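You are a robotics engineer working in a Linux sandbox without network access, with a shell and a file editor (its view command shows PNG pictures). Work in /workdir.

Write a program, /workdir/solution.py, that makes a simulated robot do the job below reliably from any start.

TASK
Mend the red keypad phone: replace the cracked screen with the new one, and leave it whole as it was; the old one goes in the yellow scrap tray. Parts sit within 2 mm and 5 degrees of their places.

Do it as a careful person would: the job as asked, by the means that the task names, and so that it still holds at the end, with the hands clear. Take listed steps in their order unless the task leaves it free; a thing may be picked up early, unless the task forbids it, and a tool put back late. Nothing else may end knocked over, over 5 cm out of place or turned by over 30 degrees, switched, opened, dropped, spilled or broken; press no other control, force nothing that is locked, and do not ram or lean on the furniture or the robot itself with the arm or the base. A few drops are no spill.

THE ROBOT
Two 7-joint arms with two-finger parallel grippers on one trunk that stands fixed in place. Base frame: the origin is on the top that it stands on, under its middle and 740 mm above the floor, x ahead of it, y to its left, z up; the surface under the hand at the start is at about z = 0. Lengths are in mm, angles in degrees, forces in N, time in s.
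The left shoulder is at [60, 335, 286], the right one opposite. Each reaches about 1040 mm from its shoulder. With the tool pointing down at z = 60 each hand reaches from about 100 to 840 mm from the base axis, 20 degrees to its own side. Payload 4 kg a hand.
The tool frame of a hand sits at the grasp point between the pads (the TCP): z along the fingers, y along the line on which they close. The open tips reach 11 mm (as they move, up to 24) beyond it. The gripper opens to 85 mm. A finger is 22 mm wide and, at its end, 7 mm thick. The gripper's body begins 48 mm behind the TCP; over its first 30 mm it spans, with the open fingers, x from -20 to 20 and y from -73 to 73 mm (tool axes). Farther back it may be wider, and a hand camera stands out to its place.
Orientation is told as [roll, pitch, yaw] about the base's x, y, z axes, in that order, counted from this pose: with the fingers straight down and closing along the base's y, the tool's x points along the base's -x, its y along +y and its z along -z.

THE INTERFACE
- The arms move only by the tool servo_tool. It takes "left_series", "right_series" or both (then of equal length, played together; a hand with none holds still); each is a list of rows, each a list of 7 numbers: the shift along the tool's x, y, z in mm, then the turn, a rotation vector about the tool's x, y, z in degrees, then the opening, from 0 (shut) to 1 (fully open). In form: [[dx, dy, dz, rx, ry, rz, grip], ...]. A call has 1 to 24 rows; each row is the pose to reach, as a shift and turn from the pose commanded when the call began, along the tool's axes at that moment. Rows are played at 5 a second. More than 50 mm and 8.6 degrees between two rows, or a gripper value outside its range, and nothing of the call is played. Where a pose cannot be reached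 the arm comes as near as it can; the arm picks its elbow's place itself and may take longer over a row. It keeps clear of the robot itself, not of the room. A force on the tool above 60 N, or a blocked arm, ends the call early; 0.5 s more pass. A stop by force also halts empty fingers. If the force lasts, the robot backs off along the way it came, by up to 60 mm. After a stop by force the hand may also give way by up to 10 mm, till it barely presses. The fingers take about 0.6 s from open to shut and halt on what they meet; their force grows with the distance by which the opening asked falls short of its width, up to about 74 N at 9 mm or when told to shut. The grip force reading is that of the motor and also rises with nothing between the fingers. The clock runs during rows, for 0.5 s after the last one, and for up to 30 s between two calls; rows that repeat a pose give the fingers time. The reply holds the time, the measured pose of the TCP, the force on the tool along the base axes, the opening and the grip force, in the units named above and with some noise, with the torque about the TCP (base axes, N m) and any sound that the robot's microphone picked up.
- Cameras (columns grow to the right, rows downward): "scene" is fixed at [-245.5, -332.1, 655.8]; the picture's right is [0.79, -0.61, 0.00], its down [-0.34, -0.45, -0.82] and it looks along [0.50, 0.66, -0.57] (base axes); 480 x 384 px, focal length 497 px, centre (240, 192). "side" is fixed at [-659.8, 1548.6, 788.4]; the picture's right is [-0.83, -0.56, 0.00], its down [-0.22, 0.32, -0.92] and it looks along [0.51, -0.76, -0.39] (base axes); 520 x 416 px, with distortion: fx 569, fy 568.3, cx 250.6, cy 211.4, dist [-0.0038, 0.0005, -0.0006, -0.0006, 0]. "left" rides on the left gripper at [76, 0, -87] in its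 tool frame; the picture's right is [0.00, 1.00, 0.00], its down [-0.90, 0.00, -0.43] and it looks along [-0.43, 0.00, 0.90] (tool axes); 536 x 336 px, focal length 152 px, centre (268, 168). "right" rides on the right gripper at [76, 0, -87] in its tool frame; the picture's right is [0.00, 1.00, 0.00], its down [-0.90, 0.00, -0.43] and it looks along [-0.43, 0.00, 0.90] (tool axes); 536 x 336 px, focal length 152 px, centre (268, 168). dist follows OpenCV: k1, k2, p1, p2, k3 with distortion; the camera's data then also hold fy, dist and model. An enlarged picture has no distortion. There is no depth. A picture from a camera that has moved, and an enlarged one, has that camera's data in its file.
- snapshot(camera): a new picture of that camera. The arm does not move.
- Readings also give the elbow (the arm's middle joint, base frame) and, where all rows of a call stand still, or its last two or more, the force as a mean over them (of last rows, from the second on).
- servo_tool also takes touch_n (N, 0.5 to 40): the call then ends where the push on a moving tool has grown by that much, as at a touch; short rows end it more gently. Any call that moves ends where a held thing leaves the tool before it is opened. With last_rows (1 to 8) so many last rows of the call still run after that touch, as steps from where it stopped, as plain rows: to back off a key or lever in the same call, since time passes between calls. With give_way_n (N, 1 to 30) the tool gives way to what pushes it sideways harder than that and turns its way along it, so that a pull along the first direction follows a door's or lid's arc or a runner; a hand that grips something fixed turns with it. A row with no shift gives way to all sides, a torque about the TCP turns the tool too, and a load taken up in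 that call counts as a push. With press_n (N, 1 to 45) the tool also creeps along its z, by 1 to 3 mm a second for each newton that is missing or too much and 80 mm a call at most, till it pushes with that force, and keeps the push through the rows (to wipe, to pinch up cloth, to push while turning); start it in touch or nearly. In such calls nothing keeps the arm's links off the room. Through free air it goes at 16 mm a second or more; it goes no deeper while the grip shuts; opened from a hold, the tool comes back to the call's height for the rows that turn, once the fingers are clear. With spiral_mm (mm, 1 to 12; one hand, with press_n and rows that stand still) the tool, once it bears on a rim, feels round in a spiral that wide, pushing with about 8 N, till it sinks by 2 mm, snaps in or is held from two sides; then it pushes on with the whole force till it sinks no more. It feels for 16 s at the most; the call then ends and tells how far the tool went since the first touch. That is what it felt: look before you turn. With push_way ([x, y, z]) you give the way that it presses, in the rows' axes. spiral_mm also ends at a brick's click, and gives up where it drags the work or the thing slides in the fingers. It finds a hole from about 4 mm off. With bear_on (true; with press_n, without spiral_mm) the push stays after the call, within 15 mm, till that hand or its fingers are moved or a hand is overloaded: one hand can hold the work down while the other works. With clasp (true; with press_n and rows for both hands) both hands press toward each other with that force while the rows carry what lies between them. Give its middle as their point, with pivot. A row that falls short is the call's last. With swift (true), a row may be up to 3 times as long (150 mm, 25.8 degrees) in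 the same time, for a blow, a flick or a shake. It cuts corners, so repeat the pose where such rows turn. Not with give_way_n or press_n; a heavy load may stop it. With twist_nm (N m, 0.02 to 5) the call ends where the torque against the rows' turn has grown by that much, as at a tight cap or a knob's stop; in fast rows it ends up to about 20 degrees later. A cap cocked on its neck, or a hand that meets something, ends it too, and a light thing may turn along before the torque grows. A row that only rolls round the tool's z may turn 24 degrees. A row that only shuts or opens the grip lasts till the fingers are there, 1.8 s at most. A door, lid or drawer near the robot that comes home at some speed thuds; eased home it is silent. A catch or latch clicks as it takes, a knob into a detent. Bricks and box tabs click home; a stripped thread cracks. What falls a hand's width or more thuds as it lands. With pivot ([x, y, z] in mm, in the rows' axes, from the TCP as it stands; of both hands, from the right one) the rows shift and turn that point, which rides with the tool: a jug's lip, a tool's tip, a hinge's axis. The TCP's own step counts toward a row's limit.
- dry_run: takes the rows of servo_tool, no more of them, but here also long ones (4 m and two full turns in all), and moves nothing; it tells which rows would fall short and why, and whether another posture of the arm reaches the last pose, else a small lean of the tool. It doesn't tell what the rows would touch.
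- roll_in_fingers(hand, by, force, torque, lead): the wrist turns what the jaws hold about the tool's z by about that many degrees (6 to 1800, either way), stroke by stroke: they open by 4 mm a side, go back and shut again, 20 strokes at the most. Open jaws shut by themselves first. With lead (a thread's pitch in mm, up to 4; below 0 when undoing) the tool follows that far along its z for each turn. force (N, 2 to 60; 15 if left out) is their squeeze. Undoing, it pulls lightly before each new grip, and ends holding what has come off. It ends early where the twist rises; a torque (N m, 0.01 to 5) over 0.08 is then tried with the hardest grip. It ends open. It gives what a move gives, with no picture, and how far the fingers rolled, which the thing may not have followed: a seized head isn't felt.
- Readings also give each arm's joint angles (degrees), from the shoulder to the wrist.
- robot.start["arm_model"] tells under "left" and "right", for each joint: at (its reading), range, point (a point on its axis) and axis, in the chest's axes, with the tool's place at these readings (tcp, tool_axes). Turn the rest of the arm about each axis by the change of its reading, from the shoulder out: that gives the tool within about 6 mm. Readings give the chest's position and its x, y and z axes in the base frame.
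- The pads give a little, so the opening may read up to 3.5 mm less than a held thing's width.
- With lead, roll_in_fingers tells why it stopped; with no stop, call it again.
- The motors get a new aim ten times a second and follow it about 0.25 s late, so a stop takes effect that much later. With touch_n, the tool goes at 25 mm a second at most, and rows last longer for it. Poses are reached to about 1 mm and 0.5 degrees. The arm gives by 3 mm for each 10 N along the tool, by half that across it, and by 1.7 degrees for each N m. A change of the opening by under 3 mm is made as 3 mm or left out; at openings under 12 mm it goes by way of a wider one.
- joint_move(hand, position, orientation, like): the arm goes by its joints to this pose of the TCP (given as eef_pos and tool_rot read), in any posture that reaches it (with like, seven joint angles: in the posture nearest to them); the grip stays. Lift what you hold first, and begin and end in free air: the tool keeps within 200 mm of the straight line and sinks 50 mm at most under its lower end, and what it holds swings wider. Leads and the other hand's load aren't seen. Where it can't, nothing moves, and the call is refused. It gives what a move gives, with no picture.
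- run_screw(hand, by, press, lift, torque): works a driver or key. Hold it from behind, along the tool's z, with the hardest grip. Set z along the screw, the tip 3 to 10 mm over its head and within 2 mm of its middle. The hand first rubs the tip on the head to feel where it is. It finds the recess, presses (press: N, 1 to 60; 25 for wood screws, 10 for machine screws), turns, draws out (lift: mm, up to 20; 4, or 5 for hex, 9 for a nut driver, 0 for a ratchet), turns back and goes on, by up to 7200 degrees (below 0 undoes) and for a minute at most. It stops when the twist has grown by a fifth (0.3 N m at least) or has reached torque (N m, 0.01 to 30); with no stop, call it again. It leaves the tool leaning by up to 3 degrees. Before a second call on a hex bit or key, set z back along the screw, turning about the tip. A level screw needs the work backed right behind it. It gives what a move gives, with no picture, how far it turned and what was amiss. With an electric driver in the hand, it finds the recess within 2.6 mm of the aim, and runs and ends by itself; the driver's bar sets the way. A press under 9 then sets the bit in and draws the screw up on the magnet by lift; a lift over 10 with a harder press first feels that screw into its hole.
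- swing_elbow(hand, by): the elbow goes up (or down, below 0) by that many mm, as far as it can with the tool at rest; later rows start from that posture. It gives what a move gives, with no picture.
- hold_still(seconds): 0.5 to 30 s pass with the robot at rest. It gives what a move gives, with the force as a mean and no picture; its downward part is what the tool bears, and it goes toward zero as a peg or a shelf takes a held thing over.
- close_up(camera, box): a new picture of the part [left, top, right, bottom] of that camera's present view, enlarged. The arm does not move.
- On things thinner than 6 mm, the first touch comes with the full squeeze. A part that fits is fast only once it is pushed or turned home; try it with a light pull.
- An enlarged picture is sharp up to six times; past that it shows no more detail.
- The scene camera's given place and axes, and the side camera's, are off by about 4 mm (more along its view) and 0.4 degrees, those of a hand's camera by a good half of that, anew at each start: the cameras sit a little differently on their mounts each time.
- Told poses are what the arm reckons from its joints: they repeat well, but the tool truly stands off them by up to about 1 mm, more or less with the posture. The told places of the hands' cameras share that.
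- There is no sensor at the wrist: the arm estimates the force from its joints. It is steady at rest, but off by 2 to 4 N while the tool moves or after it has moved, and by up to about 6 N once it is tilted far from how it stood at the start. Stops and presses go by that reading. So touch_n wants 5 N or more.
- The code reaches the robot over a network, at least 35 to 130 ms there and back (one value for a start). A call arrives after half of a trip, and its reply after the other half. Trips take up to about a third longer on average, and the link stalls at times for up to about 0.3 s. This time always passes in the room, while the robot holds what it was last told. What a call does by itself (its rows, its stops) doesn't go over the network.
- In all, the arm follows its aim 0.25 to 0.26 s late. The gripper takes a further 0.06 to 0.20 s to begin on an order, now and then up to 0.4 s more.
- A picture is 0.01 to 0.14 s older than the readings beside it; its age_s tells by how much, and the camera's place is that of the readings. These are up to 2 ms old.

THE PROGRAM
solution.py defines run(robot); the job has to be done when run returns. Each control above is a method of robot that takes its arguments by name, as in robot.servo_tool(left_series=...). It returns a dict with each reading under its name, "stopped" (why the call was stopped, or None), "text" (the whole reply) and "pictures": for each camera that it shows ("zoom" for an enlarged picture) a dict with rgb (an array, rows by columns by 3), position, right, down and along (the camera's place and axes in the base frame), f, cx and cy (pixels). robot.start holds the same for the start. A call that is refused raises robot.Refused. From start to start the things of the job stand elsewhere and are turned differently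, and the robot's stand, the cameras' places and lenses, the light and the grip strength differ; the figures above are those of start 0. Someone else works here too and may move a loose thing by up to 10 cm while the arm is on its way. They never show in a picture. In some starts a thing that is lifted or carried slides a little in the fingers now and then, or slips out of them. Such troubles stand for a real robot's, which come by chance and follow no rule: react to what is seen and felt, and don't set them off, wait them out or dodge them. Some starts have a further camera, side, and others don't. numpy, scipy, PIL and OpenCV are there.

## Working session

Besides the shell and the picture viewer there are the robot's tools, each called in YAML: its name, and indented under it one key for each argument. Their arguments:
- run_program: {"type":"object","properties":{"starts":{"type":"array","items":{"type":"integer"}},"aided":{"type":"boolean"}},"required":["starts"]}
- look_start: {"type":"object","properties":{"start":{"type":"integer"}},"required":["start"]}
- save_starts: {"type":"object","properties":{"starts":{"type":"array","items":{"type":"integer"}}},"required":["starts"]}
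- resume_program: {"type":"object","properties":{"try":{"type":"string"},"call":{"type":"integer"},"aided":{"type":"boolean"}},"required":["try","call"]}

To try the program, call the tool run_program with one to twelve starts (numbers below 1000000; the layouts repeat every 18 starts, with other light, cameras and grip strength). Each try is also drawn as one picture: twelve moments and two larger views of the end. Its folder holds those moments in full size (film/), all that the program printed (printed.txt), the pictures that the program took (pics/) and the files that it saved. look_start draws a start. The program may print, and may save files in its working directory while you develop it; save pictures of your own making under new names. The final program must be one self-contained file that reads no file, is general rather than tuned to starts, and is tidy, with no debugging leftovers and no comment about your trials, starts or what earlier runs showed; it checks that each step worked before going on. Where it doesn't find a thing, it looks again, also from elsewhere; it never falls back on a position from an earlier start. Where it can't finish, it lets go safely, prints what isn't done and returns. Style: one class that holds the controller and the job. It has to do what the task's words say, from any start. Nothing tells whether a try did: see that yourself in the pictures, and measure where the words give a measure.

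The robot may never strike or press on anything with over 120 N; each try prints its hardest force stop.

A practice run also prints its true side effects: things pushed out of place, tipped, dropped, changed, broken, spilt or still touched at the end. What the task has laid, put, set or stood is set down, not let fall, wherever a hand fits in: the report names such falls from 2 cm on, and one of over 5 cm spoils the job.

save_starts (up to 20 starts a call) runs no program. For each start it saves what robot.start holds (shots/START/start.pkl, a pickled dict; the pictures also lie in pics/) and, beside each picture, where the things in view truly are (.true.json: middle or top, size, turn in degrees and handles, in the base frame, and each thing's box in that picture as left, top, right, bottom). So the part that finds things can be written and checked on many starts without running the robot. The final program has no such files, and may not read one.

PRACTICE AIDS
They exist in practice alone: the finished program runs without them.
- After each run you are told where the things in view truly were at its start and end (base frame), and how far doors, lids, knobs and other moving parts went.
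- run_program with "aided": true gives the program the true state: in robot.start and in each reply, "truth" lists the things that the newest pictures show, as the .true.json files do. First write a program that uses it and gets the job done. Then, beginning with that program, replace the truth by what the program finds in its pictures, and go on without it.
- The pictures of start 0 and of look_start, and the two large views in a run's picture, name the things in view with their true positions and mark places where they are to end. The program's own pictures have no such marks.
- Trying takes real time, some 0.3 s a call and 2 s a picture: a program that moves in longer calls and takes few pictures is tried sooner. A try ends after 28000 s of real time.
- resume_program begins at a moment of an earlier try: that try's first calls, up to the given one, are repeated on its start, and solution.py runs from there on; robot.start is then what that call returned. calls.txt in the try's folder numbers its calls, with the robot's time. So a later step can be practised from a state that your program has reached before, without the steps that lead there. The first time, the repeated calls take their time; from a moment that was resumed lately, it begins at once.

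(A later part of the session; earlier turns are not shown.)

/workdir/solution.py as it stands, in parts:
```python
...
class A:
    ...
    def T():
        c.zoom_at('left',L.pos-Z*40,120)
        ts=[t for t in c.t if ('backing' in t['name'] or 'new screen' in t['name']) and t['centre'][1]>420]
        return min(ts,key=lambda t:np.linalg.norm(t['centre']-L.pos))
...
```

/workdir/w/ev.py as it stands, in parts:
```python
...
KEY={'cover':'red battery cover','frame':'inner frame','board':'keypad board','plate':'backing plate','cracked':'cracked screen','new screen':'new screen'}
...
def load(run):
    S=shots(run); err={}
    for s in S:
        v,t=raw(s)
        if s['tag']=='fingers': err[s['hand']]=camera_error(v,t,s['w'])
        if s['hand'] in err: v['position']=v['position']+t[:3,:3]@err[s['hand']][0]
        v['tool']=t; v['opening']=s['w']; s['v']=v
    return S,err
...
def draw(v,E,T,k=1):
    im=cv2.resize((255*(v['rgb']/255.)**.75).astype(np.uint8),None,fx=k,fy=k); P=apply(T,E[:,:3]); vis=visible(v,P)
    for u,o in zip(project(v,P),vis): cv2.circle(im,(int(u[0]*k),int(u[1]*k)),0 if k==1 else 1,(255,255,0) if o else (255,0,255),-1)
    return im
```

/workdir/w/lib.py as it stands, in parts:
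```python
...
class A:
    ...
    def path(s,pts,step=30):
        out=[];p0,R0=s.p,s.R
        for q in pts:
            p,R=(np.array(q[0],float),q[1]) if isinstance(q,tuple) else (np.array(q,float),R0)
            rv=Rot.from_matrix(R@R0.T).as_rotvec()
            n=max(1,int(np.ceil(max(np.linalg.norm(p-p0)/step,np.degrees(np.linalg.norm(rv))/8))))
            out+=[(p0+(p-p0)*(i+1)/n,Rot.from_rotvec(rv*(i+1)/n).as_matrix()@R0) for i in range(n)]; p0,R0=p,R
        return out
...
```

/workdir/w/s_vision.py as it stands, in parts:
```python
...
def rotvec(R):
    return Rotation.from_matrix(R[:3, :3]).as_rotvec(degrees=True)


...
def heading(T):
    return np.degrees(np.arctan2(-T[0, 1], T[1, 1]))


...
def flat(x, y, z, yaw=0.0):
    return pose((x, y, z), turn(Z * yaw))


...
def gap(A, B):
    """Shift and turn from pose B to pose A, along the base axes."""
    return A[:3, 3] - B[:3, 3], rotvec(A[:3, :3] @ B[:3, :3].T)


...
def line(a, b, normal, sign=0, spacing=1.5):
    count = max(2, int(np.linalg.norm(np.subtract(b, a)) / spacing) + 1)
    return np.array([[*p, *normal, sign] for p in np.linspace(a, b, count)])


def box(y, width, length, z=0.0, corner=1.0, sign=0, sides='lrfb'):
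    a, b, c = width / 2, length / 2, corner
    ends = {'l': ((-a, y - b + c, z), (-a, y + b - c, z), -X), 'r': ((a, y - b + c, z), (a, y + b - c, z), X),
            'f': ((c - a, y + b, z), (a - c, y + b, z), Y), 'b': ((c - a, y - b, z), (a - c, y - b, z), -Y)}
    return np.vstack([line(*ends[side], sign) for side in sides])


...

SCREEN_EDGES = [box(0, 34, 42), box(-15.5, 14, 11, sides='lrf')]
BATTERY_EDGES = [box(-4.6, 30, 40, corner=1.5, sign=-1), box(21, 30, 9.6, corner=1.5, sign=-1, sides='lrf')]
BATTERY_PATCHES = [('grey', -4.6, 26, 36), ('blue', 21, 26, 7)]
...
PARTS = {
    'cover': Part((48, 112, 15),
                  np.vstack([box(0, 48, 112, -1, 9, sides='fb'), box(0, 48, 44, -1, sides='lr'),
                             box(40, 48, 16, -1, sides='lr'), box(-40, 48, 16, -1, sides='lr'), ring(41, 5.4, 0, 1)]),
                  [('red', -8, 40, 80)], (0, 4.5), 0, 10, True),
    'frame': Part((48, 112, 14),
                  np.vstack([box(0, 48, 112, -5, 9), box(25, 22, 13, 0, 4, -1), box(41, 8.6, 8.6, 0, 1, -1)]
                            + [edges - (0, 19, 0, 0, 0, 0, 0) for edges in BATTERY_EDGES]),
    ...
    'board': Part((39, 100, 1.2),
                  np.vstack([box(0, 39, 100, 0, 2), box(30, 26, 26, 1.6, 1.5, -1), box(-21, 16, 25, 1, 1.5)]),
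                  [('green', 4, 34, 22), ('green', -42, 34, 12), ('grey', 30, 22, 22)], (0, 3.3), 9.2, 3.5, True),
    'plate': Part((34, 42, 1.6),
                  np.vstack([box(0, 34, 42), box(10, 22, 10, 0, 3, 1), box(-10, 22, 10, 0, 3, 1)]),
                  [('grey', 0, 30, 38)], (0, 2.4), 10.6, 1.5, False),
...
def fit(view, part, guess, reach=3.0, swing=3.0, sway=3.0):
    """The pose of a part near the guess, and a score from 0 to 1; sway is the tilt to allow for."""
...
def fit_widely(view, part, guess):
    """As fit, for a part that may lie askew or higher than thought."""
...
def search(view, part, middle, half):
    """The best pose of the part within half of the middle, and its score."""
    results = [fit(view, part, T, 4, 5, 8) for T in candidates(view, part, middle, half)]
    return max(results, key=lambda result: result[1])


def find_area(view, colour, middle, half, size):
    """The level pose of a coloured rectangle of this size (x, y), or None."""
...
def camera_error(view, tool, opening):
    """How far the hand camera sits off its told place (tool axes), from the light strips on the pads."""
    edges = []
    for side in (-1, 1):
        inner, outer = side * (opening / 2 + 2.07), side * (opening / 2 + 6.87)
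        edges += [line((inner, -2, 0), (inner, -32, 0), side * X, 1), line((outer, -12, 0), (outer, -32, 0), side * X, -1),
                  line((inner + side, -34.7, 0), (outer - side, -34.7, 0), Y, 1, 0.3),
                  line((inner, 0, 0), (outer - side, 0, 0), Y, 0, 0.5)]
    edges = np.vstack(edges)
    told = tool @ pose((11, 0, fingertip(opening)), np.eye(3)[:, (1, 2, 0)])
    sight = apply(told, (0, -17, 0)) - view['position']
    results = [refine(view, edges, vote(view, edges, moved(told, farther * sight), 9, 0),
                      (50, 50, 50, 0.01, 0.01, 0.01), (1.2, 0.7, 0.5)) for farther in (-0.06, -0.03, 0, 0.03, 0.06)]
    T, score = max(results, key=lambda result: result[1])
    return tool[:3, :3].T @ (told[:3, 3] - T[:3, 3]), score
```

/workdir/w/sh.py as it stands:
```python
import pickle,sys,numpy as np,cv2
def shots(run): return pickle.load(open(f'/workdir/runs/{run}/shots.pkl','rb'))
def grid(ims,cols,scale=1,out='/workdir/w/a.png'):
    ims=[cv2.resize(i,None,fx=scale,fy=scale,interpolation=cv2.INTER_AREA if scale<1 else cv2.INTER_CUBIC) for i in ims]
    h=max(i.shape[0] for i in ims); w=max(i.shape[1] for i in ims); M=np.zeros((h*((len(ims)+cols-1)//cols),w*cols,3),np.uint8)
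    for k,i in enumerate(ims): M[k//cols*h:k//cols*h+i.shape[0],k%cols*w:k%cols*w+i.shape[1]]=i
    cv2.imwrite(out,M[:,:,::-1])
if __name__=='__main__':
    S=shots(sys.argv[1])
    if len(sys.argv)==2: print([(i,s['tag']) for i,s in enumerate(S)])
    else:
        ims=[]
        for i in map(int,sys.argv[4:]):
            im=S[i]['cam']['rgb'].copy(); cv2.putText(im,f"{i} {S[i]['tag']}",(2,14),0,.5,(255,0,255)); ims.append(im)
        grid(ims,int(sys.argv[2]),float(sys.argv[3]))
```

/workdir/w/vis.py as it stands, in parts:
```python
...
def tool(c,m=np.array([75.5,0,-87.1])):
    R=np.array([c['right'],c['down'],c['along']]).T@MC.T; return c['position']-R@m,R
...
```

View /workdir/w/a.png

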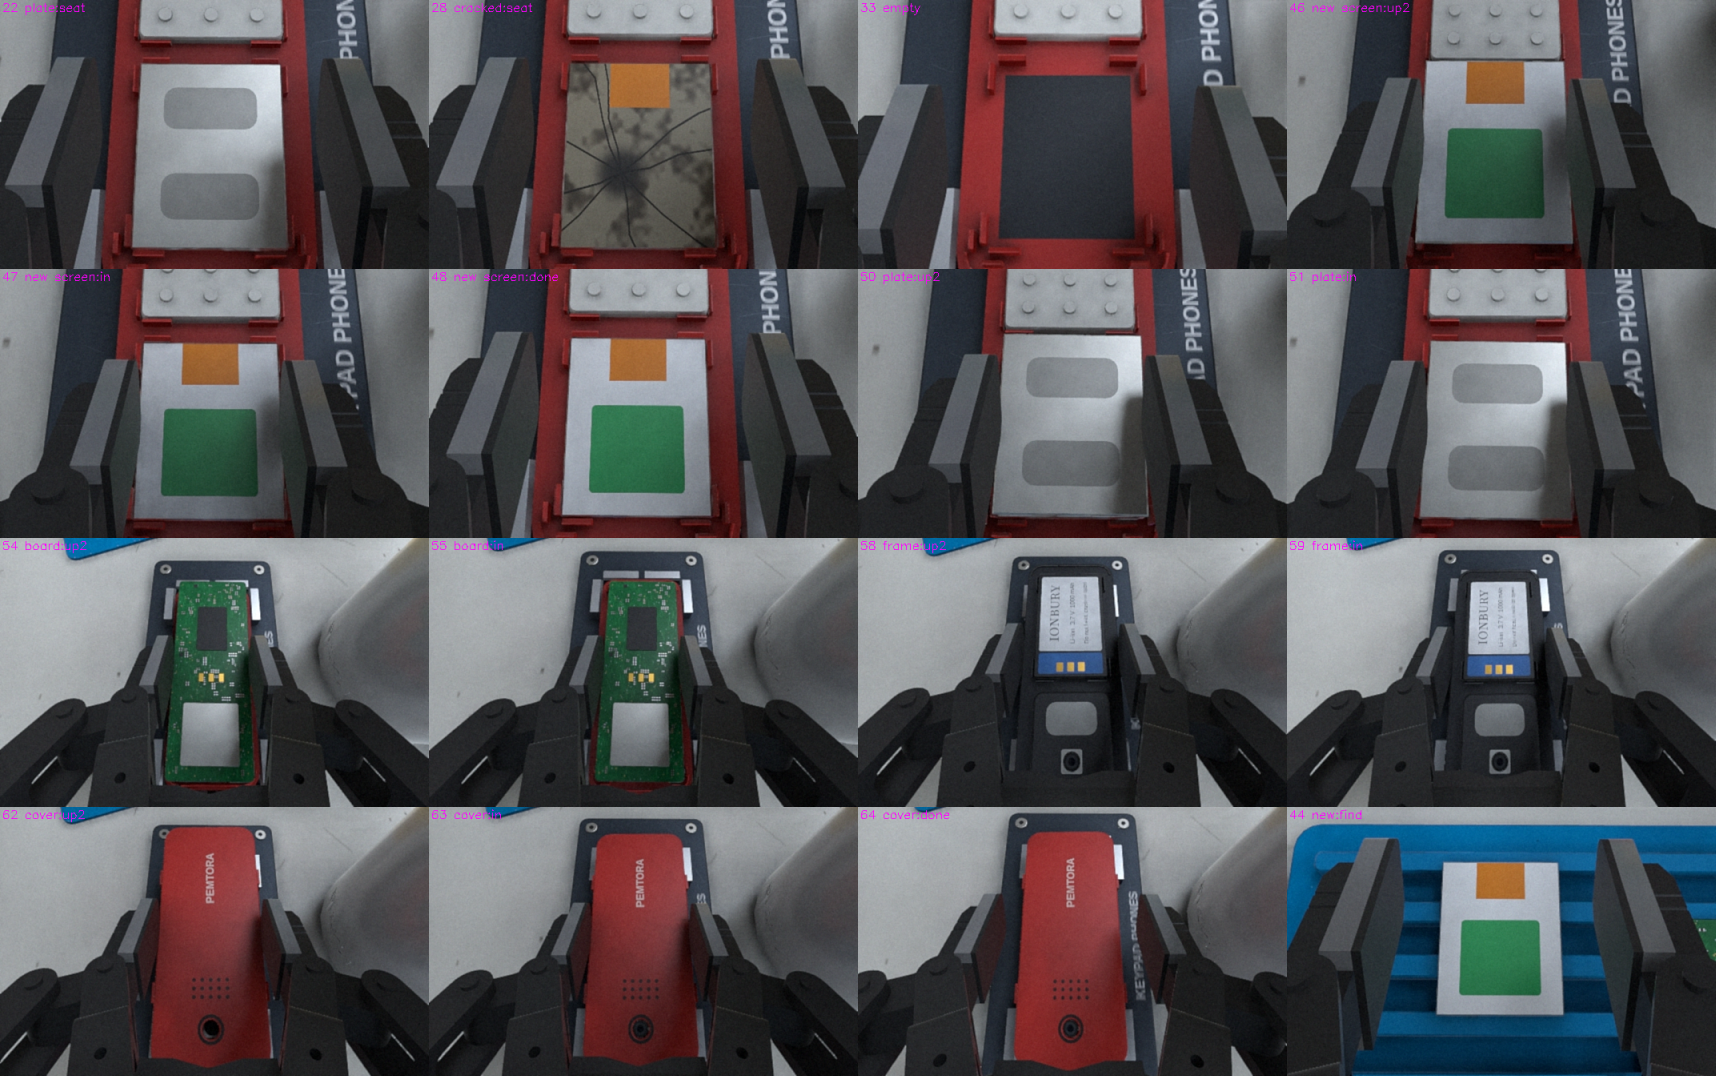

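```bash
cd /workdir/w; python3 - <<'E'
import re
s=open('s_vision.py').read()
s=s.replace("[box(-4.6, 30, 40, corner=1.5, sign=-1), box(21, 30, 9.6, corner=1.5, sign=-1, sides='lrf')]","[box(-4.8, 30, 40, corner=1.5, sign=-1), box(20.9, 30, 9.5, corner=1.5, sign=-1, sides='lrf')]")
s=s.replace("box(0, 48, 112, -5, 9), box(25, 22, 13, 0, 4, -1), box(41, 8.6, 8.6, 0, 1, -1)","box(0, 47.6, 110.4, -5, 9, spacing=4), box(25, 22, 13, 0, 4, -1), box(40.8, 8.6, 8.6, 0, 1, -1)")
s=s.replace("box(0, 39, 100, 0, 2), box(30, 26, 26, 1.6, 1.5, -1), box(-21, 16, 25, 1, 1.5)","box(0.2, 38.8, 100, 0, 2), box(30.9, 26, 26, 1.6, 1.5, -1), box(-20.2, 16, 25.2, 1, 1.5)")
s=s.replace("box(0, 34, 42), box(10, 22, 10, 0, 3, 1), box(-10, 22, 10, 0, 3, 1)","box(0, 33.7, 41.6), box(10, 21.8, 9.9, 0, 3, 1), box(-10, 21.8, 9.9, 0, 3, 1)")
s=s.replace("SCREEN_EDGES = [box(0, 34, 42), box(-15.5, 14, 11, sides='lrf')]","SCREEN_EDGES = [box(0, 33.7, 41.7), box(-15.4, 14, 11, sides='lrf')]")
s=s.replace("def box(y, width, length, z=0.0, corner=1.0, sign=0, sides='lrfb'):","def box(y, width, length, z=0.0, corner=1.0, sign=0, sides='lrfb', spacing=1.5):")
s=s.replace("line(*ends[side], sign) for","line(*ends[side], sign, spacing) for")
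s=s.replace("return tool[:3, :3].T @ (told[:3, 3] - T[:3, 3]), score","return tool[:3, :3].T @ (told[:3, 3] - T[:3, 3]) - (2.15, 0, 0.5), score")
open('s_vision.py','w').write(s)
E
cat > e5.py <<'E'
from ev import *
runs=['019_start2']+[f'020_start{i}' for i in (0,1,3,4,5,6,7,8)]
NOM={'cover':(340,32),'frame':(340,31),'board':(340,22.8),'plate':(366,21.4),'cracked':(366,19.8),'new screen':(366,19.8)}
res={}
for r in runs:
    S,err=load(r); D={}
    for s in S:
        n,_,st=s['tag'].partition(':')
        if n in NOM and st in('seat','grip','in','done') and s['hand']=='left':
            P=PARTS[n if n!='cracked' else 'cracked screen']; T=flat(175,*NOM[n]); F,sc=fit(s['v'],P,T)
            D[n,st]=np.r_[np.concatenate(gap(F,T)),sc]; res.setdefault((n,st),[]).append(D[n,st])
    for n in NOM:
        if (n,'seat') in D and (n,'grip') in D: res.setdefault((n,'g-s'),[]).append(D[n,'grip']-D[n,'seat'])
        if (n,'seat') in D and ('cover','seat') in D: res.setdefault((n,'-cover'),[]).append(D[n,'seat']-D['cover','seat'])
for k,v in sorted(res.items()): print(k,len(v),np.mean(v,0),np.std(v,0),'minscore %.2f'%np.min(np.array(v)[:,6]))
E
python3 e5.py; ls ../shots | head -30 | tr '\n' ' '; python3 - <<'E'
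import pickle,sys; sys.path.insert(0,'/workdir/w')
from sh import *
ims=[]
for i in (0,5,9,14):
    s=pickle.load(open(f'/workdir/shots/{i}/start.pkl','rb'))
    ims+=[s['pictures'][c]['rgb'] for c in ('scene','left','right')]
print(s.keys(), s['pictures']['left'].keys())
grid(ims,3,0.9)
E
```

```text
('board', '-cover') 9 [-0.11  0.03 -0.1  -0.25 -0.04 -0.05  0.07] [0.13 0.12 0.45 0.77 0.81 0.07 0.06] minscore -0.07
('board', 'done') 3 [ 0.17 -0.78 -0.39 -0.44 -1.07 -0.21  0.61] [0.32 0.7  0.67 0.16 0.14 0.23 0.04] minscore 0.58
('board', 'g-s') 9 [ 0.02  0.12  0.1   0.42  0.31 -0.01 -0.02] [0.17 0.14 0.19 0.45 0.71 0.05 0.04] minscore -0.09
('board', 'grip') 9 [ 0.08 -0.27 -0.47 -0.25 -0.38 -0.04  0.55] [0.33 0.44 0.43 0.48 0.46 0.14 0.08] minscore 0.36
('board', 'in') 3 [ 0.17 -0.75  0.74  0.13 -1.41 -0.35  0.49] [0.23 0.64 0.5  0.37 0.95 0.38 0.04] minscore 0.44
('board', 'seat') 9 [ 0.05 -0.4  -0.56 -0.66 -0.69 -0.02  0.56] [0.36 0.44 0.45 0.38 0.5  0.15 0.06] minscore 0.43
('cover', '-cover') 9 [0. 0. 0. 0. 0. 0. 0.] [0. 0. 0. 0. 0. 0. 0.] minscore 0.00
('cover', 'done') 3 [ 0.29 -0.79 -0.25 -0.61 -0.75  0.81  0.55] [0.11 0.64 0.47 0.15 0.24 0.39 0.04] minscore 0.49
('cover', 'g-s') 9 [-0.08  0.   -0.34 -0.32  0.   -0.02  0.05] [0.09 0.11 0.41 0.32 0.46 0.1  0.08] minscore -0.12
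('cover', 'grip') 9 [ 0.09 -0.42 -0.81 -0.73 -0.65  0.01  0.55] [0.27 0.38 0.24 0.31 0.21 0.16 0.09] minscore 0.35
('cover', 'in') 3 [ 0.35 -0.72  0.02 -0.68 -0.78  0.99  0.5 ] [0.15 0.56 0.42 0.17 0.3  0.62 0.09] minscore 0.42
('cover', 'seat') 9 [ 0.16 -0.42 -0.46 -0.41 -0.65  0.03  0.5 ] [0.26 0.42 0.41 0.44 0.42 0.16 0.09] minscore 0.36
('cracked', '-cover') 9 [-0.06  0.46  1.08  1.53 -0.53  0.14  0.28] [0.21 0.24 0.41 0.66 0.57 0.1  0.09] minscore 0.15
('cracked', 'g-s') 9 [-0.09 -0.16 -0.63 -1.15  1.13 -0.35  0.  ] [0.28 0.26 0.51 1.36 0.97 0.31 0.06] minscore -0.06
('cracked', 'grip') 9 [ 0.01 -0.12 -0.02 -0.03 -0.04 -0.19  0.78] [0.3  0.46 0.52 1.07 0.78 0.28 0.04] minscore 0.70
('cracked', 'seat') 9 [ 0.1   0.04  0.61  1.12 -1.17  0.17  0.78] [0.31 0.45 0.42 0.47 0.42 0.21 0.05] minscore 0.71
('frame', '-cover') 9 [-0.11  0.04 -0.24  0.01  0.64 -0.11  0.15] [0.13 0.2  0.42 0.21 0.44 0.08 0.07] minscore 0.04
('frame', 'done') 3 [ 0.36 -0.59  0.51  0.15  0.01  0.98  0.57] [0.41 0.45 0.53 0.19 0.34 0.6  0.02] minscore 0.55
('frame', 'g-s') 9 [ 0.03  0.01 -0.12 -0.11  0.09 -0.04 -0.03] [0.16 0.17 0.23 0.22 0.26 0.12 0.05] minscore -0.11
('frame', 'grip') 9 [ 0.08 -0.37 -0.82 -0.51  0.09 -0.13  0.63] [0.36 0.31 0.3  0.36 0.17 0.2  0.11] minscore 0.42
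('frame', 'in') 3 [-0.19 -1.04  0.99  0.81  0.11  0.97  0.55] [0.36 0.55 0.3  0.88 0.29 0.83 0.08] minscore 0.44
('frame', 'seat') 9 [ 0.05 -0.38 -0.7  -0.4  -0.01 -0.08  0.65] [0.28 0.45 0.26 0.31 0.16 0.18 0.09] minscore 0.49
('new screen', 'done') 6 [ 0.17 -0.69 -1.19  0.34 -0.47 -0.12  0.89] [0.32 0.59 0.33 0.25 0.26 0.22 0.02] minscore 0.85
('new screen', 'in') 15 [ 0.41 -0.62  1.35 -1.22 -0.3   0.33  0.8 ] [0.63 0.5  2.35 1.86 0.42 0.43 0.09] minscore 0.69
('plate', '-cover') 9 [-0.2   0.15  0.3   1.72  0.1   0.09  0.32] [0.11 0.18 0.44 0.51 0.51 0.12 0.08] minscore 0.21
('plate', 'done') 3 [ 0.25 -0.41  0.33  1.65 -0.89 -0.15  0.8 ] [0.23 0.56 0.23 0.67 0.13 0.46 0.03] minscore 0.76
('plate', 'g-s') 9 [-0.1  -0.2  -0.   -0.76  0.05  0.01  0.03] [0.39 0.4  0.38 0.26 0.51 0.16 0.05] minscore -0.05
('plate', 'grip') 9 [-0.13 -0.47 -0.17  0.56 -0.5   0.13  0.85] [0.23 0.58 0.39 0.38 0.45 0.21 0.04] minscore 0.76
('plate', 'in') 3 [ 0.06 -0.55 -0.71  0.4  -0.47 -0.33  0.83] [0.39 0.43 0.5  0.21 0.28 0.58 0.03] minscore 0.79
('plate', 'seat') 9 [-0.03 -0.27 -0.16  1.31 -0.55  0.12  0.82] [0.33 0.5  0.34 0.22 0.29 0.19 0.03] minscore 0.79
0 1 10 11 12 13 14 15 16 17 2 3 4 5 6 7 8 9 dict_keys(['stopped', 'text', 'clock', 'left_eef_pos', 'left_tool_rot', 'left_ft_force', 'left_wrist_torque', 'left_grip_width', 'left_finger_force', 'left_joint angles', 'left_elbow', 'right_eef_pos', 'right_tool_rot', 'right_ft_force', 'right_wrist_torque', 'right_grip_width', 'right_finger_force', 'right_joint angles', 'right_elbow', 'chest position', 'chest axes', 'pictures', 'arm_model']) dict_keys(['position', 'right', 'down', 'along', 'f', 'cx', 'cy', 'age_s', 'rgb'])
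```

View /workdir/w/a.png

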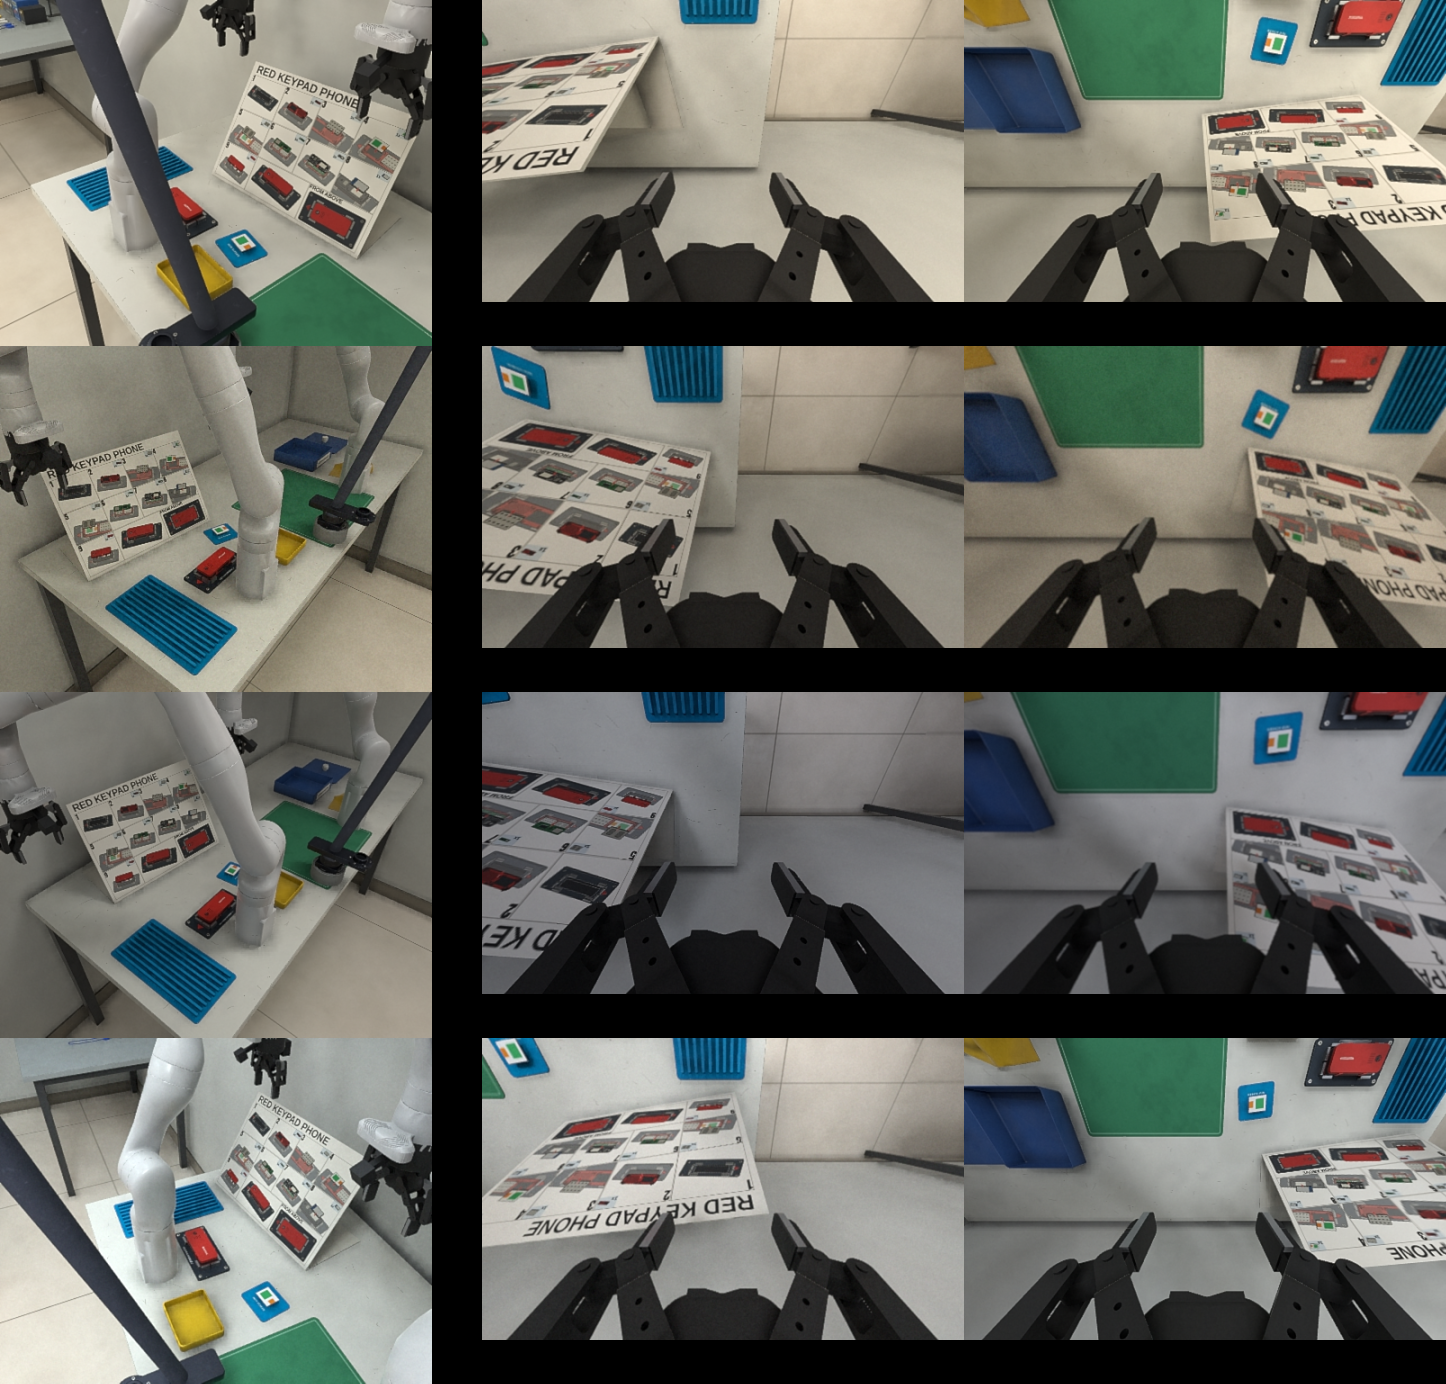

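```bash
cd /workdir/w; cat > e6.py <<'E'
from ev import *
runs=['019_start2']+[f'020_start{i}' for i in (0,1,3,4,5,6,7,8)]
ims=[]
def tr(s,n):
    t=[t for t in s['truth'] if t['name']==KEY.get(n,n)]
    return (t[0].get('centre'),t[0].get('yaw',0)+90,t[0].get('tilt')) if t else None
for r in runs:
    S,err=load(r); print(r)
    for i,s in enumerate(S):
        v=s['v']; t0=time.time()
        if s['tag'] in('restview',) or i==2:
            A=find_area(v,'blue',np.array([170,480,6.]),300,(290,150)); T,sc=search(v,PARTS['cover'],np.array([170,400,32.]),200)
            print('  ',s['tag'],None if A is None else (A[:3,3],round(heading(A),1)),T[:3,3],round(heading(T),1),round(sc,2),round(time.time()-t0,1))
        if s['tag']=='tableview' or (s['tag']=='wide' and s['hand']=='right'):
            A=find_area(v,'yellow',np.array([120,160,20.]),200,(120,100)); T,sc=search(v,PARTS['new screen'],np.array([240,220,14.4]),150)
            print('  ',s['tag'],s['hand'],None if A is None else (A[:3,3],round(heading(A),1)),T[:3,3],round(heading(T),1),round(sc,2),tr(s,'new screen'),round(time.time()-t0,1))
        if s['tag']=='lost2':
            n=S[i-2]['tag'].split(':')[0]; P=PARTS[n if n!='cracked' else 'cracked screen']
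            T,sc=search(v,P,np.r_[s['pos'][:2],5+P.size[2]],90); T2,sc2=fit_widely(v,P,T)
            print('   LOST',n,T[:3,3],rotvec(T),round(sc,2),T2[:3,3],rotvec(T2),round(sc2,2),tr(s,n),round(time.time()-t0,1)); ims.append(draw(v,P.edges,T2))
grid(ims,3)
E
python3 e6.py
```

```text
019_start2
   fingers None [-14. 200.  32.] 176.0 0.0 1.8
   wide right (array([ 83.5, 154.5,  20. ]), np.float64(-90.0)) [108.62 186.28  12.54] -179.2 0.0 ([213.0, 168.0, 13.0], 0.0, 0) 1.9
   wide right (array([ 80. , 168.5,  20. ]), np.float64(-0.0)) [214.1  167.09  14.83] 0.1 1.0 ([213.0, 168.0, 13.0], 0.0, 0) 1.9
020_start0
   wide (array([155.3 , 540.78,   6.  ]), np.float64(0.2)) [175.05 351.62  32.29] 0.0 0.04 1.7
   restview (array([155. , 540.5,   6. ]), np.float64(-0.0)) [175.15 366.66  33.29] -179.3 0.72 1.7
   tableview left None [214.14 167.33  14.79] -8.6 0.89 ([214.0, 168.0, 13.0], -8.0, 0) 1.8
   wide right (array([ 84.5, 156. ,  20. ]), np.float64(-90.0)) [109.89 198.06  12.55] -179.4 0.0 ([214.0, 168.0, 13.0], -8.0, 0) 1.8
   wide right None [214.64 167.99  15.34] -8.3 1.0 ([214.0, 168.0, 13.0], -8.0, 0) 1.9
   LOST plate [173.   312.01   5.9 ] [-0.26 -0.77  0.23] 0.24 [175.2  319.48  31.43] [-3.54 -0.4  -0.04] 0.31 ([231.0, 576.0, 12.0], 1.0, 0) 0.8
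020_start1
   wide (array([155.5, 542.5,   6. ]), np.float64(-0.0)) [173.2  341.74  32.14] 156.4 0.01 1.7
   restview (array([155., 542.,   6.]), np.float64(-0.0)) [174.96 356.17  33.74] 179.7 0.77 1.7
   tableview left None [308.02 288.05  16.87] -5.1 0.78 ([310.0, 284.0, 13.0], -6.0, 0) 1.9
   wide right (array([ 82.5, 155.5,  20. ]), np.float64(-90.0)) [308.93 281.4   15.49] -5.8 0.75 ([310.0, 284.0, 13.0], -6.0, 0) 1.9
   wide right None [308.6  281.66  15.14] -6.0 0.98 ([310.0, 284.0, 13.0], -6.0, 0) 1.8
020_start3
   wide (array([156.02, 541.1 ,   6.  ]), np.float64(-0.3)) [174.43 353.81  32.54] 0.0 0.02 1.8
   restview (array([156., 541.,   6.]), np.float64(-0.0)) [174.48 370.48  33.96] 0.9 0.62 1.7
   tableview left None [262.46 198.19  15.59] 37.7 0.54 ([268.0, 199.0, 13.0], 21.0, 0) 1.8
   wide right (array([ 82. , 153.5,  20. ]), np.float64(-90.0)) [266.76 196.83  14.3 ] 20.2 1.0 ([268.0, 199.0, 13.0], 21.0, 0) 1.8
   wide right (array([ 78.5, 167.5,  20. ]), np.float64(-0.0)) [266.13 196.72  15.64] 20.5 1.0 ([268.0, 199.0, 13.0], 21.0, 0) 1.8
020_start4
   wide (array([156. , 542.5,   6. ]), np.float64(-0.0)) [174.73 354.33  32.28] 0.0 0.0 1.7
   restview (array([156. , 542.5,   6. ]), np.float64(-0.0)) [174.57 367.61  34.18] -179.8 0.71 1.6
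   tableview left None [212.43 141.45  15.68] 5.1 0.92 ([213.0, 136.0, 13.0], 6.0, 0) 1.8
   wide right (array([ 85.5, 158.5,  20. ]), np.float64(-90.0)) [215.66 136.92  16.6 ] 4.7 1.0 ([213.0, 136.0, 13.0], 6.0, 0) 1.8
   wide right (array([ 82. , 175.5,  20. ]), np.float64(-0.0)) [215.06 136.81  16.21] 5.2 1.0 ([213.0, 136.0, 13.0], 6.0, 0) 1.8
   LOST plate [178.08 319.35   2.8 ] [1.65 0.55 0.44] 0.3 [172.55 317.71   0.48] [-28.94   2.8    0.37] 0.25 ([185.0, 421.0, 9.0], 8.0, 22) 0.7
020_start5
   wide (array([155., 542.,   6.]), np.float64(-0.0)) [173.75 356.2   32.36] -0.0 0.06 1.7
   restview (array([155.5, 542.5,   6. ]), np.float64(-0.0)) [174.12 370.86  32.7 ] 179.1 0.6 1.7
   tableview left None [265.12 205.33  15.49] -21.5 0.88 ([267.0, 202.0, 13.0], -21.0, 0) 1.8
   wide right (array([ 83. , 157.5,  20. ]), np.float64(-90.0)) [266.86 201.91  15.83] -21.9 0.99 ([267.0, 202.0, 13.0], -21.0, 0) 1.8
   wide right (array([ 78., 175.,  20.]), np.float64(-0.0)) [267.19 201.69  14.78] -18.5 1.0 ([267.0, 202.0, 13.0], -21.0, 0) 1.8
020_start6
   wide (array([155., 542.,   6.]), np.float64(-0.0)) [178.86 340.95  32.11] -8.9 0.0 1.7
   restview (array([155.5, 542. ,   6. ]), np.float64(-0.0)) [173.59 369.54  33.41] 177.5 0.6 1.6
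   tableview left None [253.6  167.62  15.34] 30.6 0.96 ([254.0, 165.0, 13.0], 29.0, 0) 1.8
   wide right (array([ 83. , 154.5,  20. ]), np.float64(-90.0)) [254.08 163.93  15.45] 29.3 1.0 ([254.0, 165.0, 13.0], 29.0, 0) 1.7
   wide right (array([ 78. , 172.5,  20. ]), np.float64(-0.0)) [105.54 201.4   13.05] -87.0 0.0 ([254.0, 165.0, 13.0], 29.0, 0) 1.8
   LOST new screen [174.07 302.93   5.97] [  1.42   1.18 -89.47] 0.0 [174.59 300.55   0.96] [ -4.47  -1.71 -90.54] 0.0 ([235.0, 502.0, 13.0], 0.0, 0) 0.8
020_start7
   wide (array([154.5, 541. ,   6. ]), np.float64(-0.0)) [173.44 353.64  32.49] 0.0 0.03 1.6
   restview (array([154. , 541.5,   6. ]), np.float64(-0.0)) [173.19 370.57  33.45] -179.2 0.71 1.6
   tableview left None [279.42 144.63  13.59] 19.6 0.97 ([282.0, 146.0, 13.0], 20.0, 0) 1.8
   wide right (array([ 84. , 155.5,  20. ]), np.float64(-90.0)) [282.1  145.47  15.43] 20.1 1.0 ([282.0, 146.0, 13.0], 20.0, 0) 1.8
   wide right None [175.33 318.66  16.71] -0.2 0.0 ([282.0, 146.0, 13.0], 20.0, 0) 1.8
   LOST plate [229.17 555.91  13.23] [ -1.97  -0.43 154.64] 0.68 [229.15 555.86  12.16] [ -2.2    2.85 154.73] 0.63 ([230.0, 556.0, 12.0], -25.0, 0) 0.7
020_start8
   wide (array([154.51, 541.88,   6.  ]), np.float64(0.3)) [174.84 341.87  32.4 ] -0.1 0.21 1.6
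   restview (array([155. , 541.5,   6. ]), np.float64(-0.0)) [175.1  367.96  33.13] 179.8 0.55 1.6
   tableview left None [224.22 168.4   14.33] 13.5 0.83 ([224.0, 166.0, 13.0], 14.0, 0) 1.8
   wide right (array([ 82.5, 157.5,  20. ]), np.float64(-90.0)) [224.22 166.68  19.39] 14.3 1.0 ([224.0, 166.0, 13.0], 14.0, 0) 1.7
   wide right None [223.18 168.04  15.37] 14.5 1.0 ([224.0, 166.0, 13.0], 14.0, 0) 1.7
   LOST new screen [195.97 451.29   5.05] [  7.95  -1.39 -12.22] 0.7 [195.97 451.28   4.79] [  7.48  -1.17 -12.3 ] 0.82 ([196.0, 451.0, 4.0], -13.0, 5) 0.7
```

View /workdir/w/a.png

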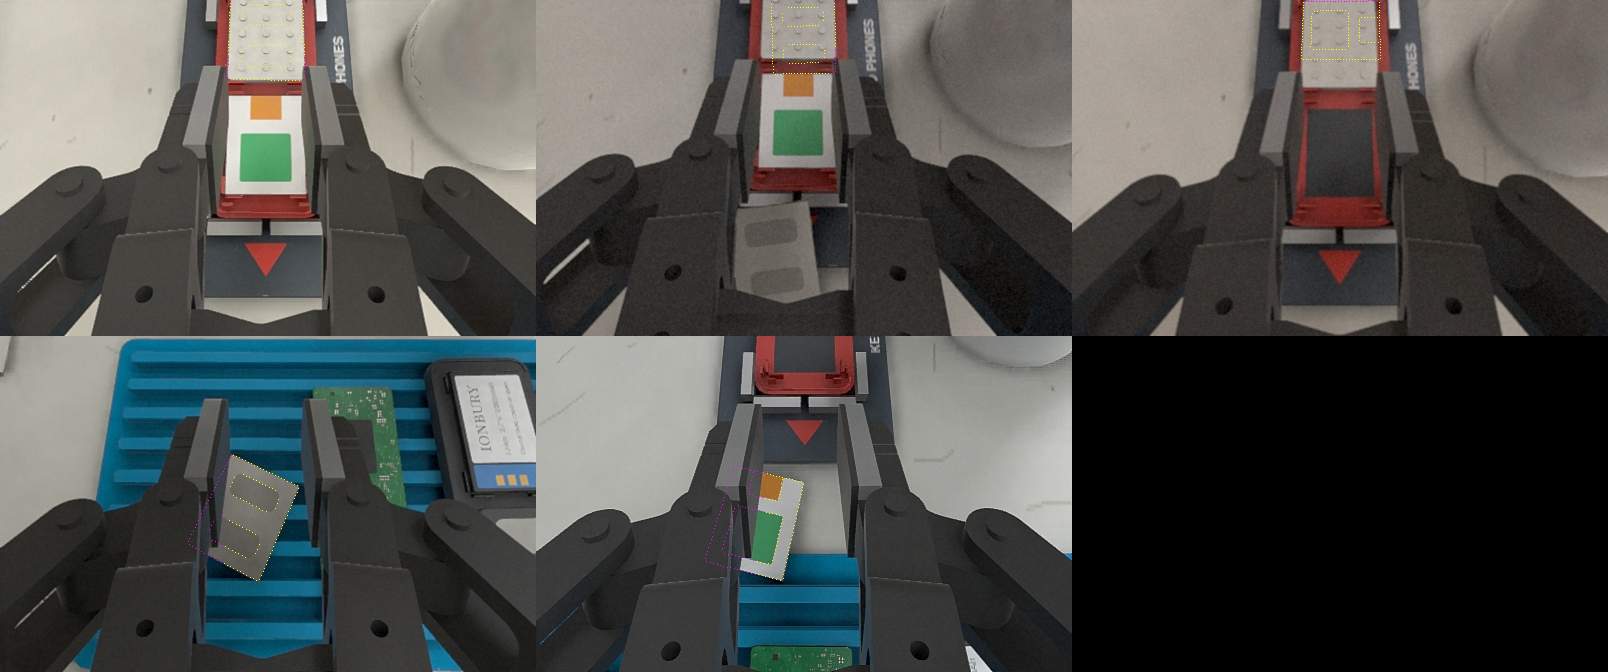

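```bash
cd /workdir; N=$(($(wc -l < w/lib.py)+1)); for r in 021_start3 022_start4 023_start8; do echo "== $r"; tail -n +$N runs/$r/solution.py | cut -c1-260 | head -40; head -c 1500 runs/$r/printed.txt; done
```

```text
== 021_start3
def run(robot):
    c=C(robot); a=A(c,'right'); RR=lean(-90,50)
    def T():
        c.zoom_at('right',a.pos-Z*40,120)
        return [t for t in c.t if 'new screen' in t['name']][0]
    t=[t for t in robot.start['truth'] if 'new screen' in t['name']][0]; P=np.array(t['centre']); yaw=t['yaw']; Rq=Rot.from_euler('z',yaw+90,degrees=True).as_matrix()@RR
    a.move(([330,0,280],lean(-45,15)),([260,130,160],RR),w=46)
    a.say=lambda t:None
    for depth,w in ((5.5,23),(2.7,23),(1.4,23),(5.5,23),(2.7,23),(1.4,23)):
        Rg=Rot.from_euler('z',t['yaw']+90,degrees=True).as_matrix()@RR
        p=tcp_for([*t['centre'][:2],t['foot_top_z'][1]],Rg,28); a.move((p+Z*15,Rg),w=28); a.move(p+Z*5); a.touch(-Z*9,step=1.5); z=a.pos[2]
        p[2]=z-depth-.3; a.move(p+Z*(depth+4),w=44); a.touch(-Z*(depth+4),step=1.5); d=z-.3-a.pos[2]; a.grip(w)
        t0=c.last['clock']; ok=a.w>32; H=np.array([P[0],P[1],0])+tcp_for([0,0,14.4-depth+10],Rq,34); f=c.last['right_finger_force']
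        ok=ok and a.move(p+Z*10,(H,Rq),step=8)
        for i in range(5):
            ok=ok and a.move(H+[0,20,0],H+[0,-20,0],H+[20,0,0],H+[-20,0,0],H+[0,20,0],H+[0,-20,0],H+[20,0,0],H+[-20,0,0],H,step=20) and a.w>32
        t1=c.last['clock']-t0; t=T(); print('d %.1f f %.0f %s %.0fs'%(d,f,'ok' if ok else 'DROP',t1),np.array(t['centre'])-P,t['tilt'])
        if ok: a.touch(-Z*15)
        a.grip(44); a.move(a.p+Z*25); t=T()
d 6.1 f 45 ok 21s [ 0.  0. 11.] 0
d 2.9 f 46 ok 21s [ 0.  0. 11.] 0
d 1.5 f 46 ok 21s [ 0.  1. 10.] 0
d 6.0 f 44 DROP 18s [ 0. 15.  0.] 0
d 3.3 f 46 DROP 12s [21.  0. -3.] 20
d 1.6 f 0 DROP 0s [28.  2. -5.] 20
== 022_start4
def run(robot):
    c=C(robot); L=A(c,'left'); R=lean(90,-50); L.say=lambda t:None
    def T():
        c.zoom_at('left',L.pos-Z*40,120)
        ts=[t for t in c.t if ('backing' in t['name'] or 'new screen' in t['name']) and t['centre'][1]>420]
        return min(ts,key=lambda t:np.linalg.norm(t['centre']-L.pos))
    t=T(); P=np.array(t['centre']); print(t['name'])
    for i,depth in enumerate((4,4,4,1.7,1.7,1.7)):
        Rg=Rot.from_euler('z',t['yaw']+90,degrees=True).as_matrix()@R
        top=12.6 if 'back' in t['name'] else 14.4
        p=tcp_for([*t['centre'][:2],top-depth],Rg,34); L.move((p+Z*20,Rg),w=44); L.move(p+Z*4); L.touch(-Z*4,step=1.5); d=depth+p[2]-L.pos[2]; L.grip(23)
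        t0=c.last['clock']; ok=L.w>32; H=tcp_for([P[0],P[1],top-depth+15],R,34); f=c.last['left_finger_force']
        ok=ok and L.move(p+Z*15,(H,R),step=20)
        for i in range(3):
            ok=ok and L.move(H+[0,20,0],H+[0,-20,0],H+[20,0,0],H+[-20,0,0],H+[0,20,0],H+[0,-20,0],H+[20,0,0],H+[-20,0,0],H,step=20) and L.w>32
        t1=c.last['clock']-t0
        if ok: L.touch(-Z*20)
        L.grip(44); L.move(L.p+Z*25); t=T(); print('d %.1f f %.0f %s %.0fs'%(d,f,'ok' if ok else 'DROP',t1),np.array(t['centre'])-P,t['yaw'],t['tilt'])
backing plate
d 4.3 f 44 DROP 5s [  5. -16.   0.] -90.0 0
d 4.1 f 44 ok 13s [0. 0. 0.] -90.0 0
d 4.3 f 44 ok 13s [0. 0. 0.] -90.0 0
d 1.6 f 0 DROP 0s [4. 0. 0.] -92.0 0
d 2.1 f 44 ok 12s [0. 0. 0.] -90.0 0
d 2.5 f 42 ok 12s [0. 0. 0.] -90.0 0
== 023_start8
def run(robot):
    c=C(robot); L=A(c,'left'); R=lean(90,-50); L.say=lambda t:None
    def T():
        c.zoom_at('left',L.pos-Z*40,120)
        ts=[t for t in c.t if ('backing' in t['name'] or 'new screen' in t['name']) and t['centre'][1]>420]
        return min(ts,key=lambda t:np.linalg.norm(t['centre']-L.pos))
    t=T(); P=np.array(t['centre']); print(t['name'])
    for i,depth in enumerate((4,4,4,1.7,1.7,1.7)):
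        Rg=Rot.from_euler('z',t['yaw']+90,degrees=True).as_matrix()@R
        top=12.6 if 'back' in t['name'] else 14.4
        p=tcp_for([*t['centre'][:2],top-depth],Rg,34); L.move((p+Z*20,Rg),w=44); L.move(p+Z*4); L.touch(-Z*4,step=1.5); d=depth+p[2]-L.pos[2]; L.grip(23)
        t0=c.last['clock']; ok=L.w>32; H=tcp_for([P[0],P[1],top-depth+15],R,34); f=c.last['left_finger_force']
        ok=ok and L.move(p+Z*15,(H,R),step=20)
        for i in range(3):
            ok=ok and L.move(H+[0,20,0],H+[0,-20,0],H+[20,0,0],H+[-20,0,0],H+[0,20,0],H+[0,-20,0],H+[20,0,0],H+[-20,0,0],H,step=20) and L.w>32
        t1=c.last['clock']-t0
        if ok: L.touch(-Z*20)
        L.grip(44); L.move(L.p+Z*25); t=T(); print('d %.1f f %.0f %s %.0fs'%(d,f,'ok' if ok else 'DROP',t1),np.array(t['centre'])-P,t['yaw'],t['tilt'])
new screen
d 3.8 f 47 DROP 3s [16. -1.  0.] -92.0 0
d 4.2 f 47 ok 13s [1. 1. 0.] -90.0 0
d 3.9 f 47 ok 13s [ 0. -1.  0.] -89.0 0
d 1.3 f 0 DROP 0s [ 1. -1.  0.] -90.0 0
d 1.8 f 46 ok 12s [0. 0. 0.] -90.0 0
d 2.5 f 45 ok 13s [1. 0. 0.] -90.0 0
```

```bash
cd /workdir; grep -h -E "^  (new screen|plate|board|frame|cover) |spiral|press|LOST|depth" runs/020_start{0,3,4,5,6}/printed.txt runs/019_start2/printed.txt | grep -v ':' | cut -c1-140 | head -70; grep -l -i "fingertip\|tip press\|tippress" runs/*/solution.py
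```

```text
  depth 1.8 34.0
LOST plate 223.6 [174.6 376.4  56. ] 23.3 [] None
  depth 1.6 34.1
  press [-1.4  3.4 21.8] ['snap'] [ 0.1 -0.6  0.5]
  press [-2.4  3.6 24.3] ['snap'] [0.3 0.3 0.2]
   spiral [-0.1  0.7  0.3]
  press [-2.5  7.2 48.6] [] [-0.1  0.5 -3.6]
  depth 1.8 34.0
  depth 1.7 34.0
  press [-1.1  3.  12. ] ['snap'] [0.2 0.2 0.1]
  press [ 0.   7.8 32.9] ['snap'] [-0.   0.9  0.4]
  press [-0.9  5.8 16. ] ['snap'] [0.2 1.4 0.1]
  depth 1.7 34.0
LOST new screen 205.4 [175.3 376.6  54.7] 22.3 [] None
  depth 1.5 34.0
```

```bash
cd /workdir; sed -n '/plate:rest2/,$p' runs/020_start3/printed.txt | cut -c1-150; echo; sed -n '/plate:rest2/,$p' runs/020_start0/printed.txt | cut -c1-200; sed -n '/new screen:rest2/,$p' runs/020_start6/printed.txt | cut -c1-200; grep -n -i "press" runs/01[0-8]*/solution.py | grep -v "^.*def " | cut -c1-220 | head -20
```

```text
    plate:rest2 [235.0, 576.0, 12.0] -90.0 0 [235.1 588.4  55. ] 42.9
    plate:up2 [174.0, 366.0, 34.0] -90.0 0 [174.8 377.5  56.3] 34.1
   plate (0, 0) [ 0.5  0.2 -1. ]
    plate:done [175.0, 366.0, 21.0] -90.0 0 [175.4 377.9  63.7] 43.1
    board:rest2 [176.0, 547.0, 12.0] -91.0 0 [177.  558.3  52. ] 48.4
    board:up2 [175.0, 340.0, 35.0] -91.0 0 [175.8 350.   55.4] 38.7
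   board (0, 0) [-0.2 -0.4  1.6]
  press [-1.4  3.4 21.8] ['snap'] [ 0.1 -0.6  0.5]
    board:done [175.0, 340.0, 24.0] -90.0 0 [175.7 350.2  63.6] 47.5
    frame:rest2 [115.0, 539.0, 18.0] -89.0 0 [117. 544.  55.] 56.8
    frame:up2 [174.0, 339.0, 39.0] -90.0 0 [175.1 343.7  57.5] 48.0
   frame (0, 0) [-0.2 -0.1  1.6]
  press [-2.4  3.6 24.3] ['snap'] [0.3 0.3 0.2]
    frame:done [175.0, 340.0, 24.0] -90.0 0 [175.5 344.1  61.7] 56.8
    cover:rest2 [50.0, 539.0, 19.0] -89.0 0 [ 52.3 548.8  64. ] 56.8
    cover:up2 [176.0, 339.0, 40.0] -89.0 0 [176.4 349.7  65.9] 48.0
   cover (0, 0) [0.2 0.6 8.1]
   spiral [-0.1  0.7  0.3]
  press [-2.5  7.2 48.6] [] [-0.1  0.5 -3.6]
    cover:done [175.0, 340.0, 24.0] -89.0 0 [175.1 349.3  65.8] 57.2
DONE

    plate:rest2 [235.0, 576.0, 12.0] -90.0 0 [235.5 587.6  54. ] 43.3
!! t 220.5 p [235.0, 588.9, 36.6] r [-0.2, 49.8, 89.9] F [-1.7, 1.5, -2.1] T [-0.29, -0.17, 0.32] w 23.3 0.1 stopped in row 1 (left hand): the held thing left the tool;  []
LOST plate 223.6 [174.6 376.4  56. ] 23.3 [] None
    lost [231.0, 576.0, 12.0] -89.0 0 [174.8 377.6  95.5] 23.3
    lost2 [231.0, 576.0, 12.0] -89.0 0 [174.8 377.6  95.5] 23.3
STOPPED
    new screen:rest2 [235.0, 502.0, 13.0] -90.0 0 [235.6 513.5  58.1] 43.6
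LOST new screen 205.4 [175.3 376.6  54.7] 22.3 [] None
    lost [235.0, 502.0, 13.0] -90.0 0 [175.1 376.6  95.6] 22.8
    lost2 [235.0, 502.0, 13.0] -90.0 0 [175.1 376.6  95.6] 22.8
STOPPED
runs/014_start2/solution.py:77:np.set_printoptions(precision=2,suppress=True,linewidth=200)
runs/014_start5/solution.py:77:np.set_printoptions(precision=2,suppress=True,linewidth=200)
runs/015_start2/solution.py:77:np.set_printoptions(precision=2,suppress=True,linewidth=200)
runs/016_start2/solution.py:77:np.set_printoptions(precision=2,suppress=True,linewidth=200)
runs/017_start2/solution.py:77:np.set_printoptions(precision=2,suppress=True,linewidth=200)
runs/017_start2/solution.py:152:        press(top); c.zoom_at('left',[175,340,25],90); tr(c,name)
runs/018_start2/solution.py:77:np.set_printoptions(precision=2,suppress=True,linewidth=200)
runs/018_start2/solution.py:130:        c.servo('left',[[0,0,0,0,0,0,c.grip['left']]]*n,press_n=f,push_way=[float(v) for v in L.R.T@(-Z)],**k); L.sync(); return round(c.last['clock']-t,1)
```

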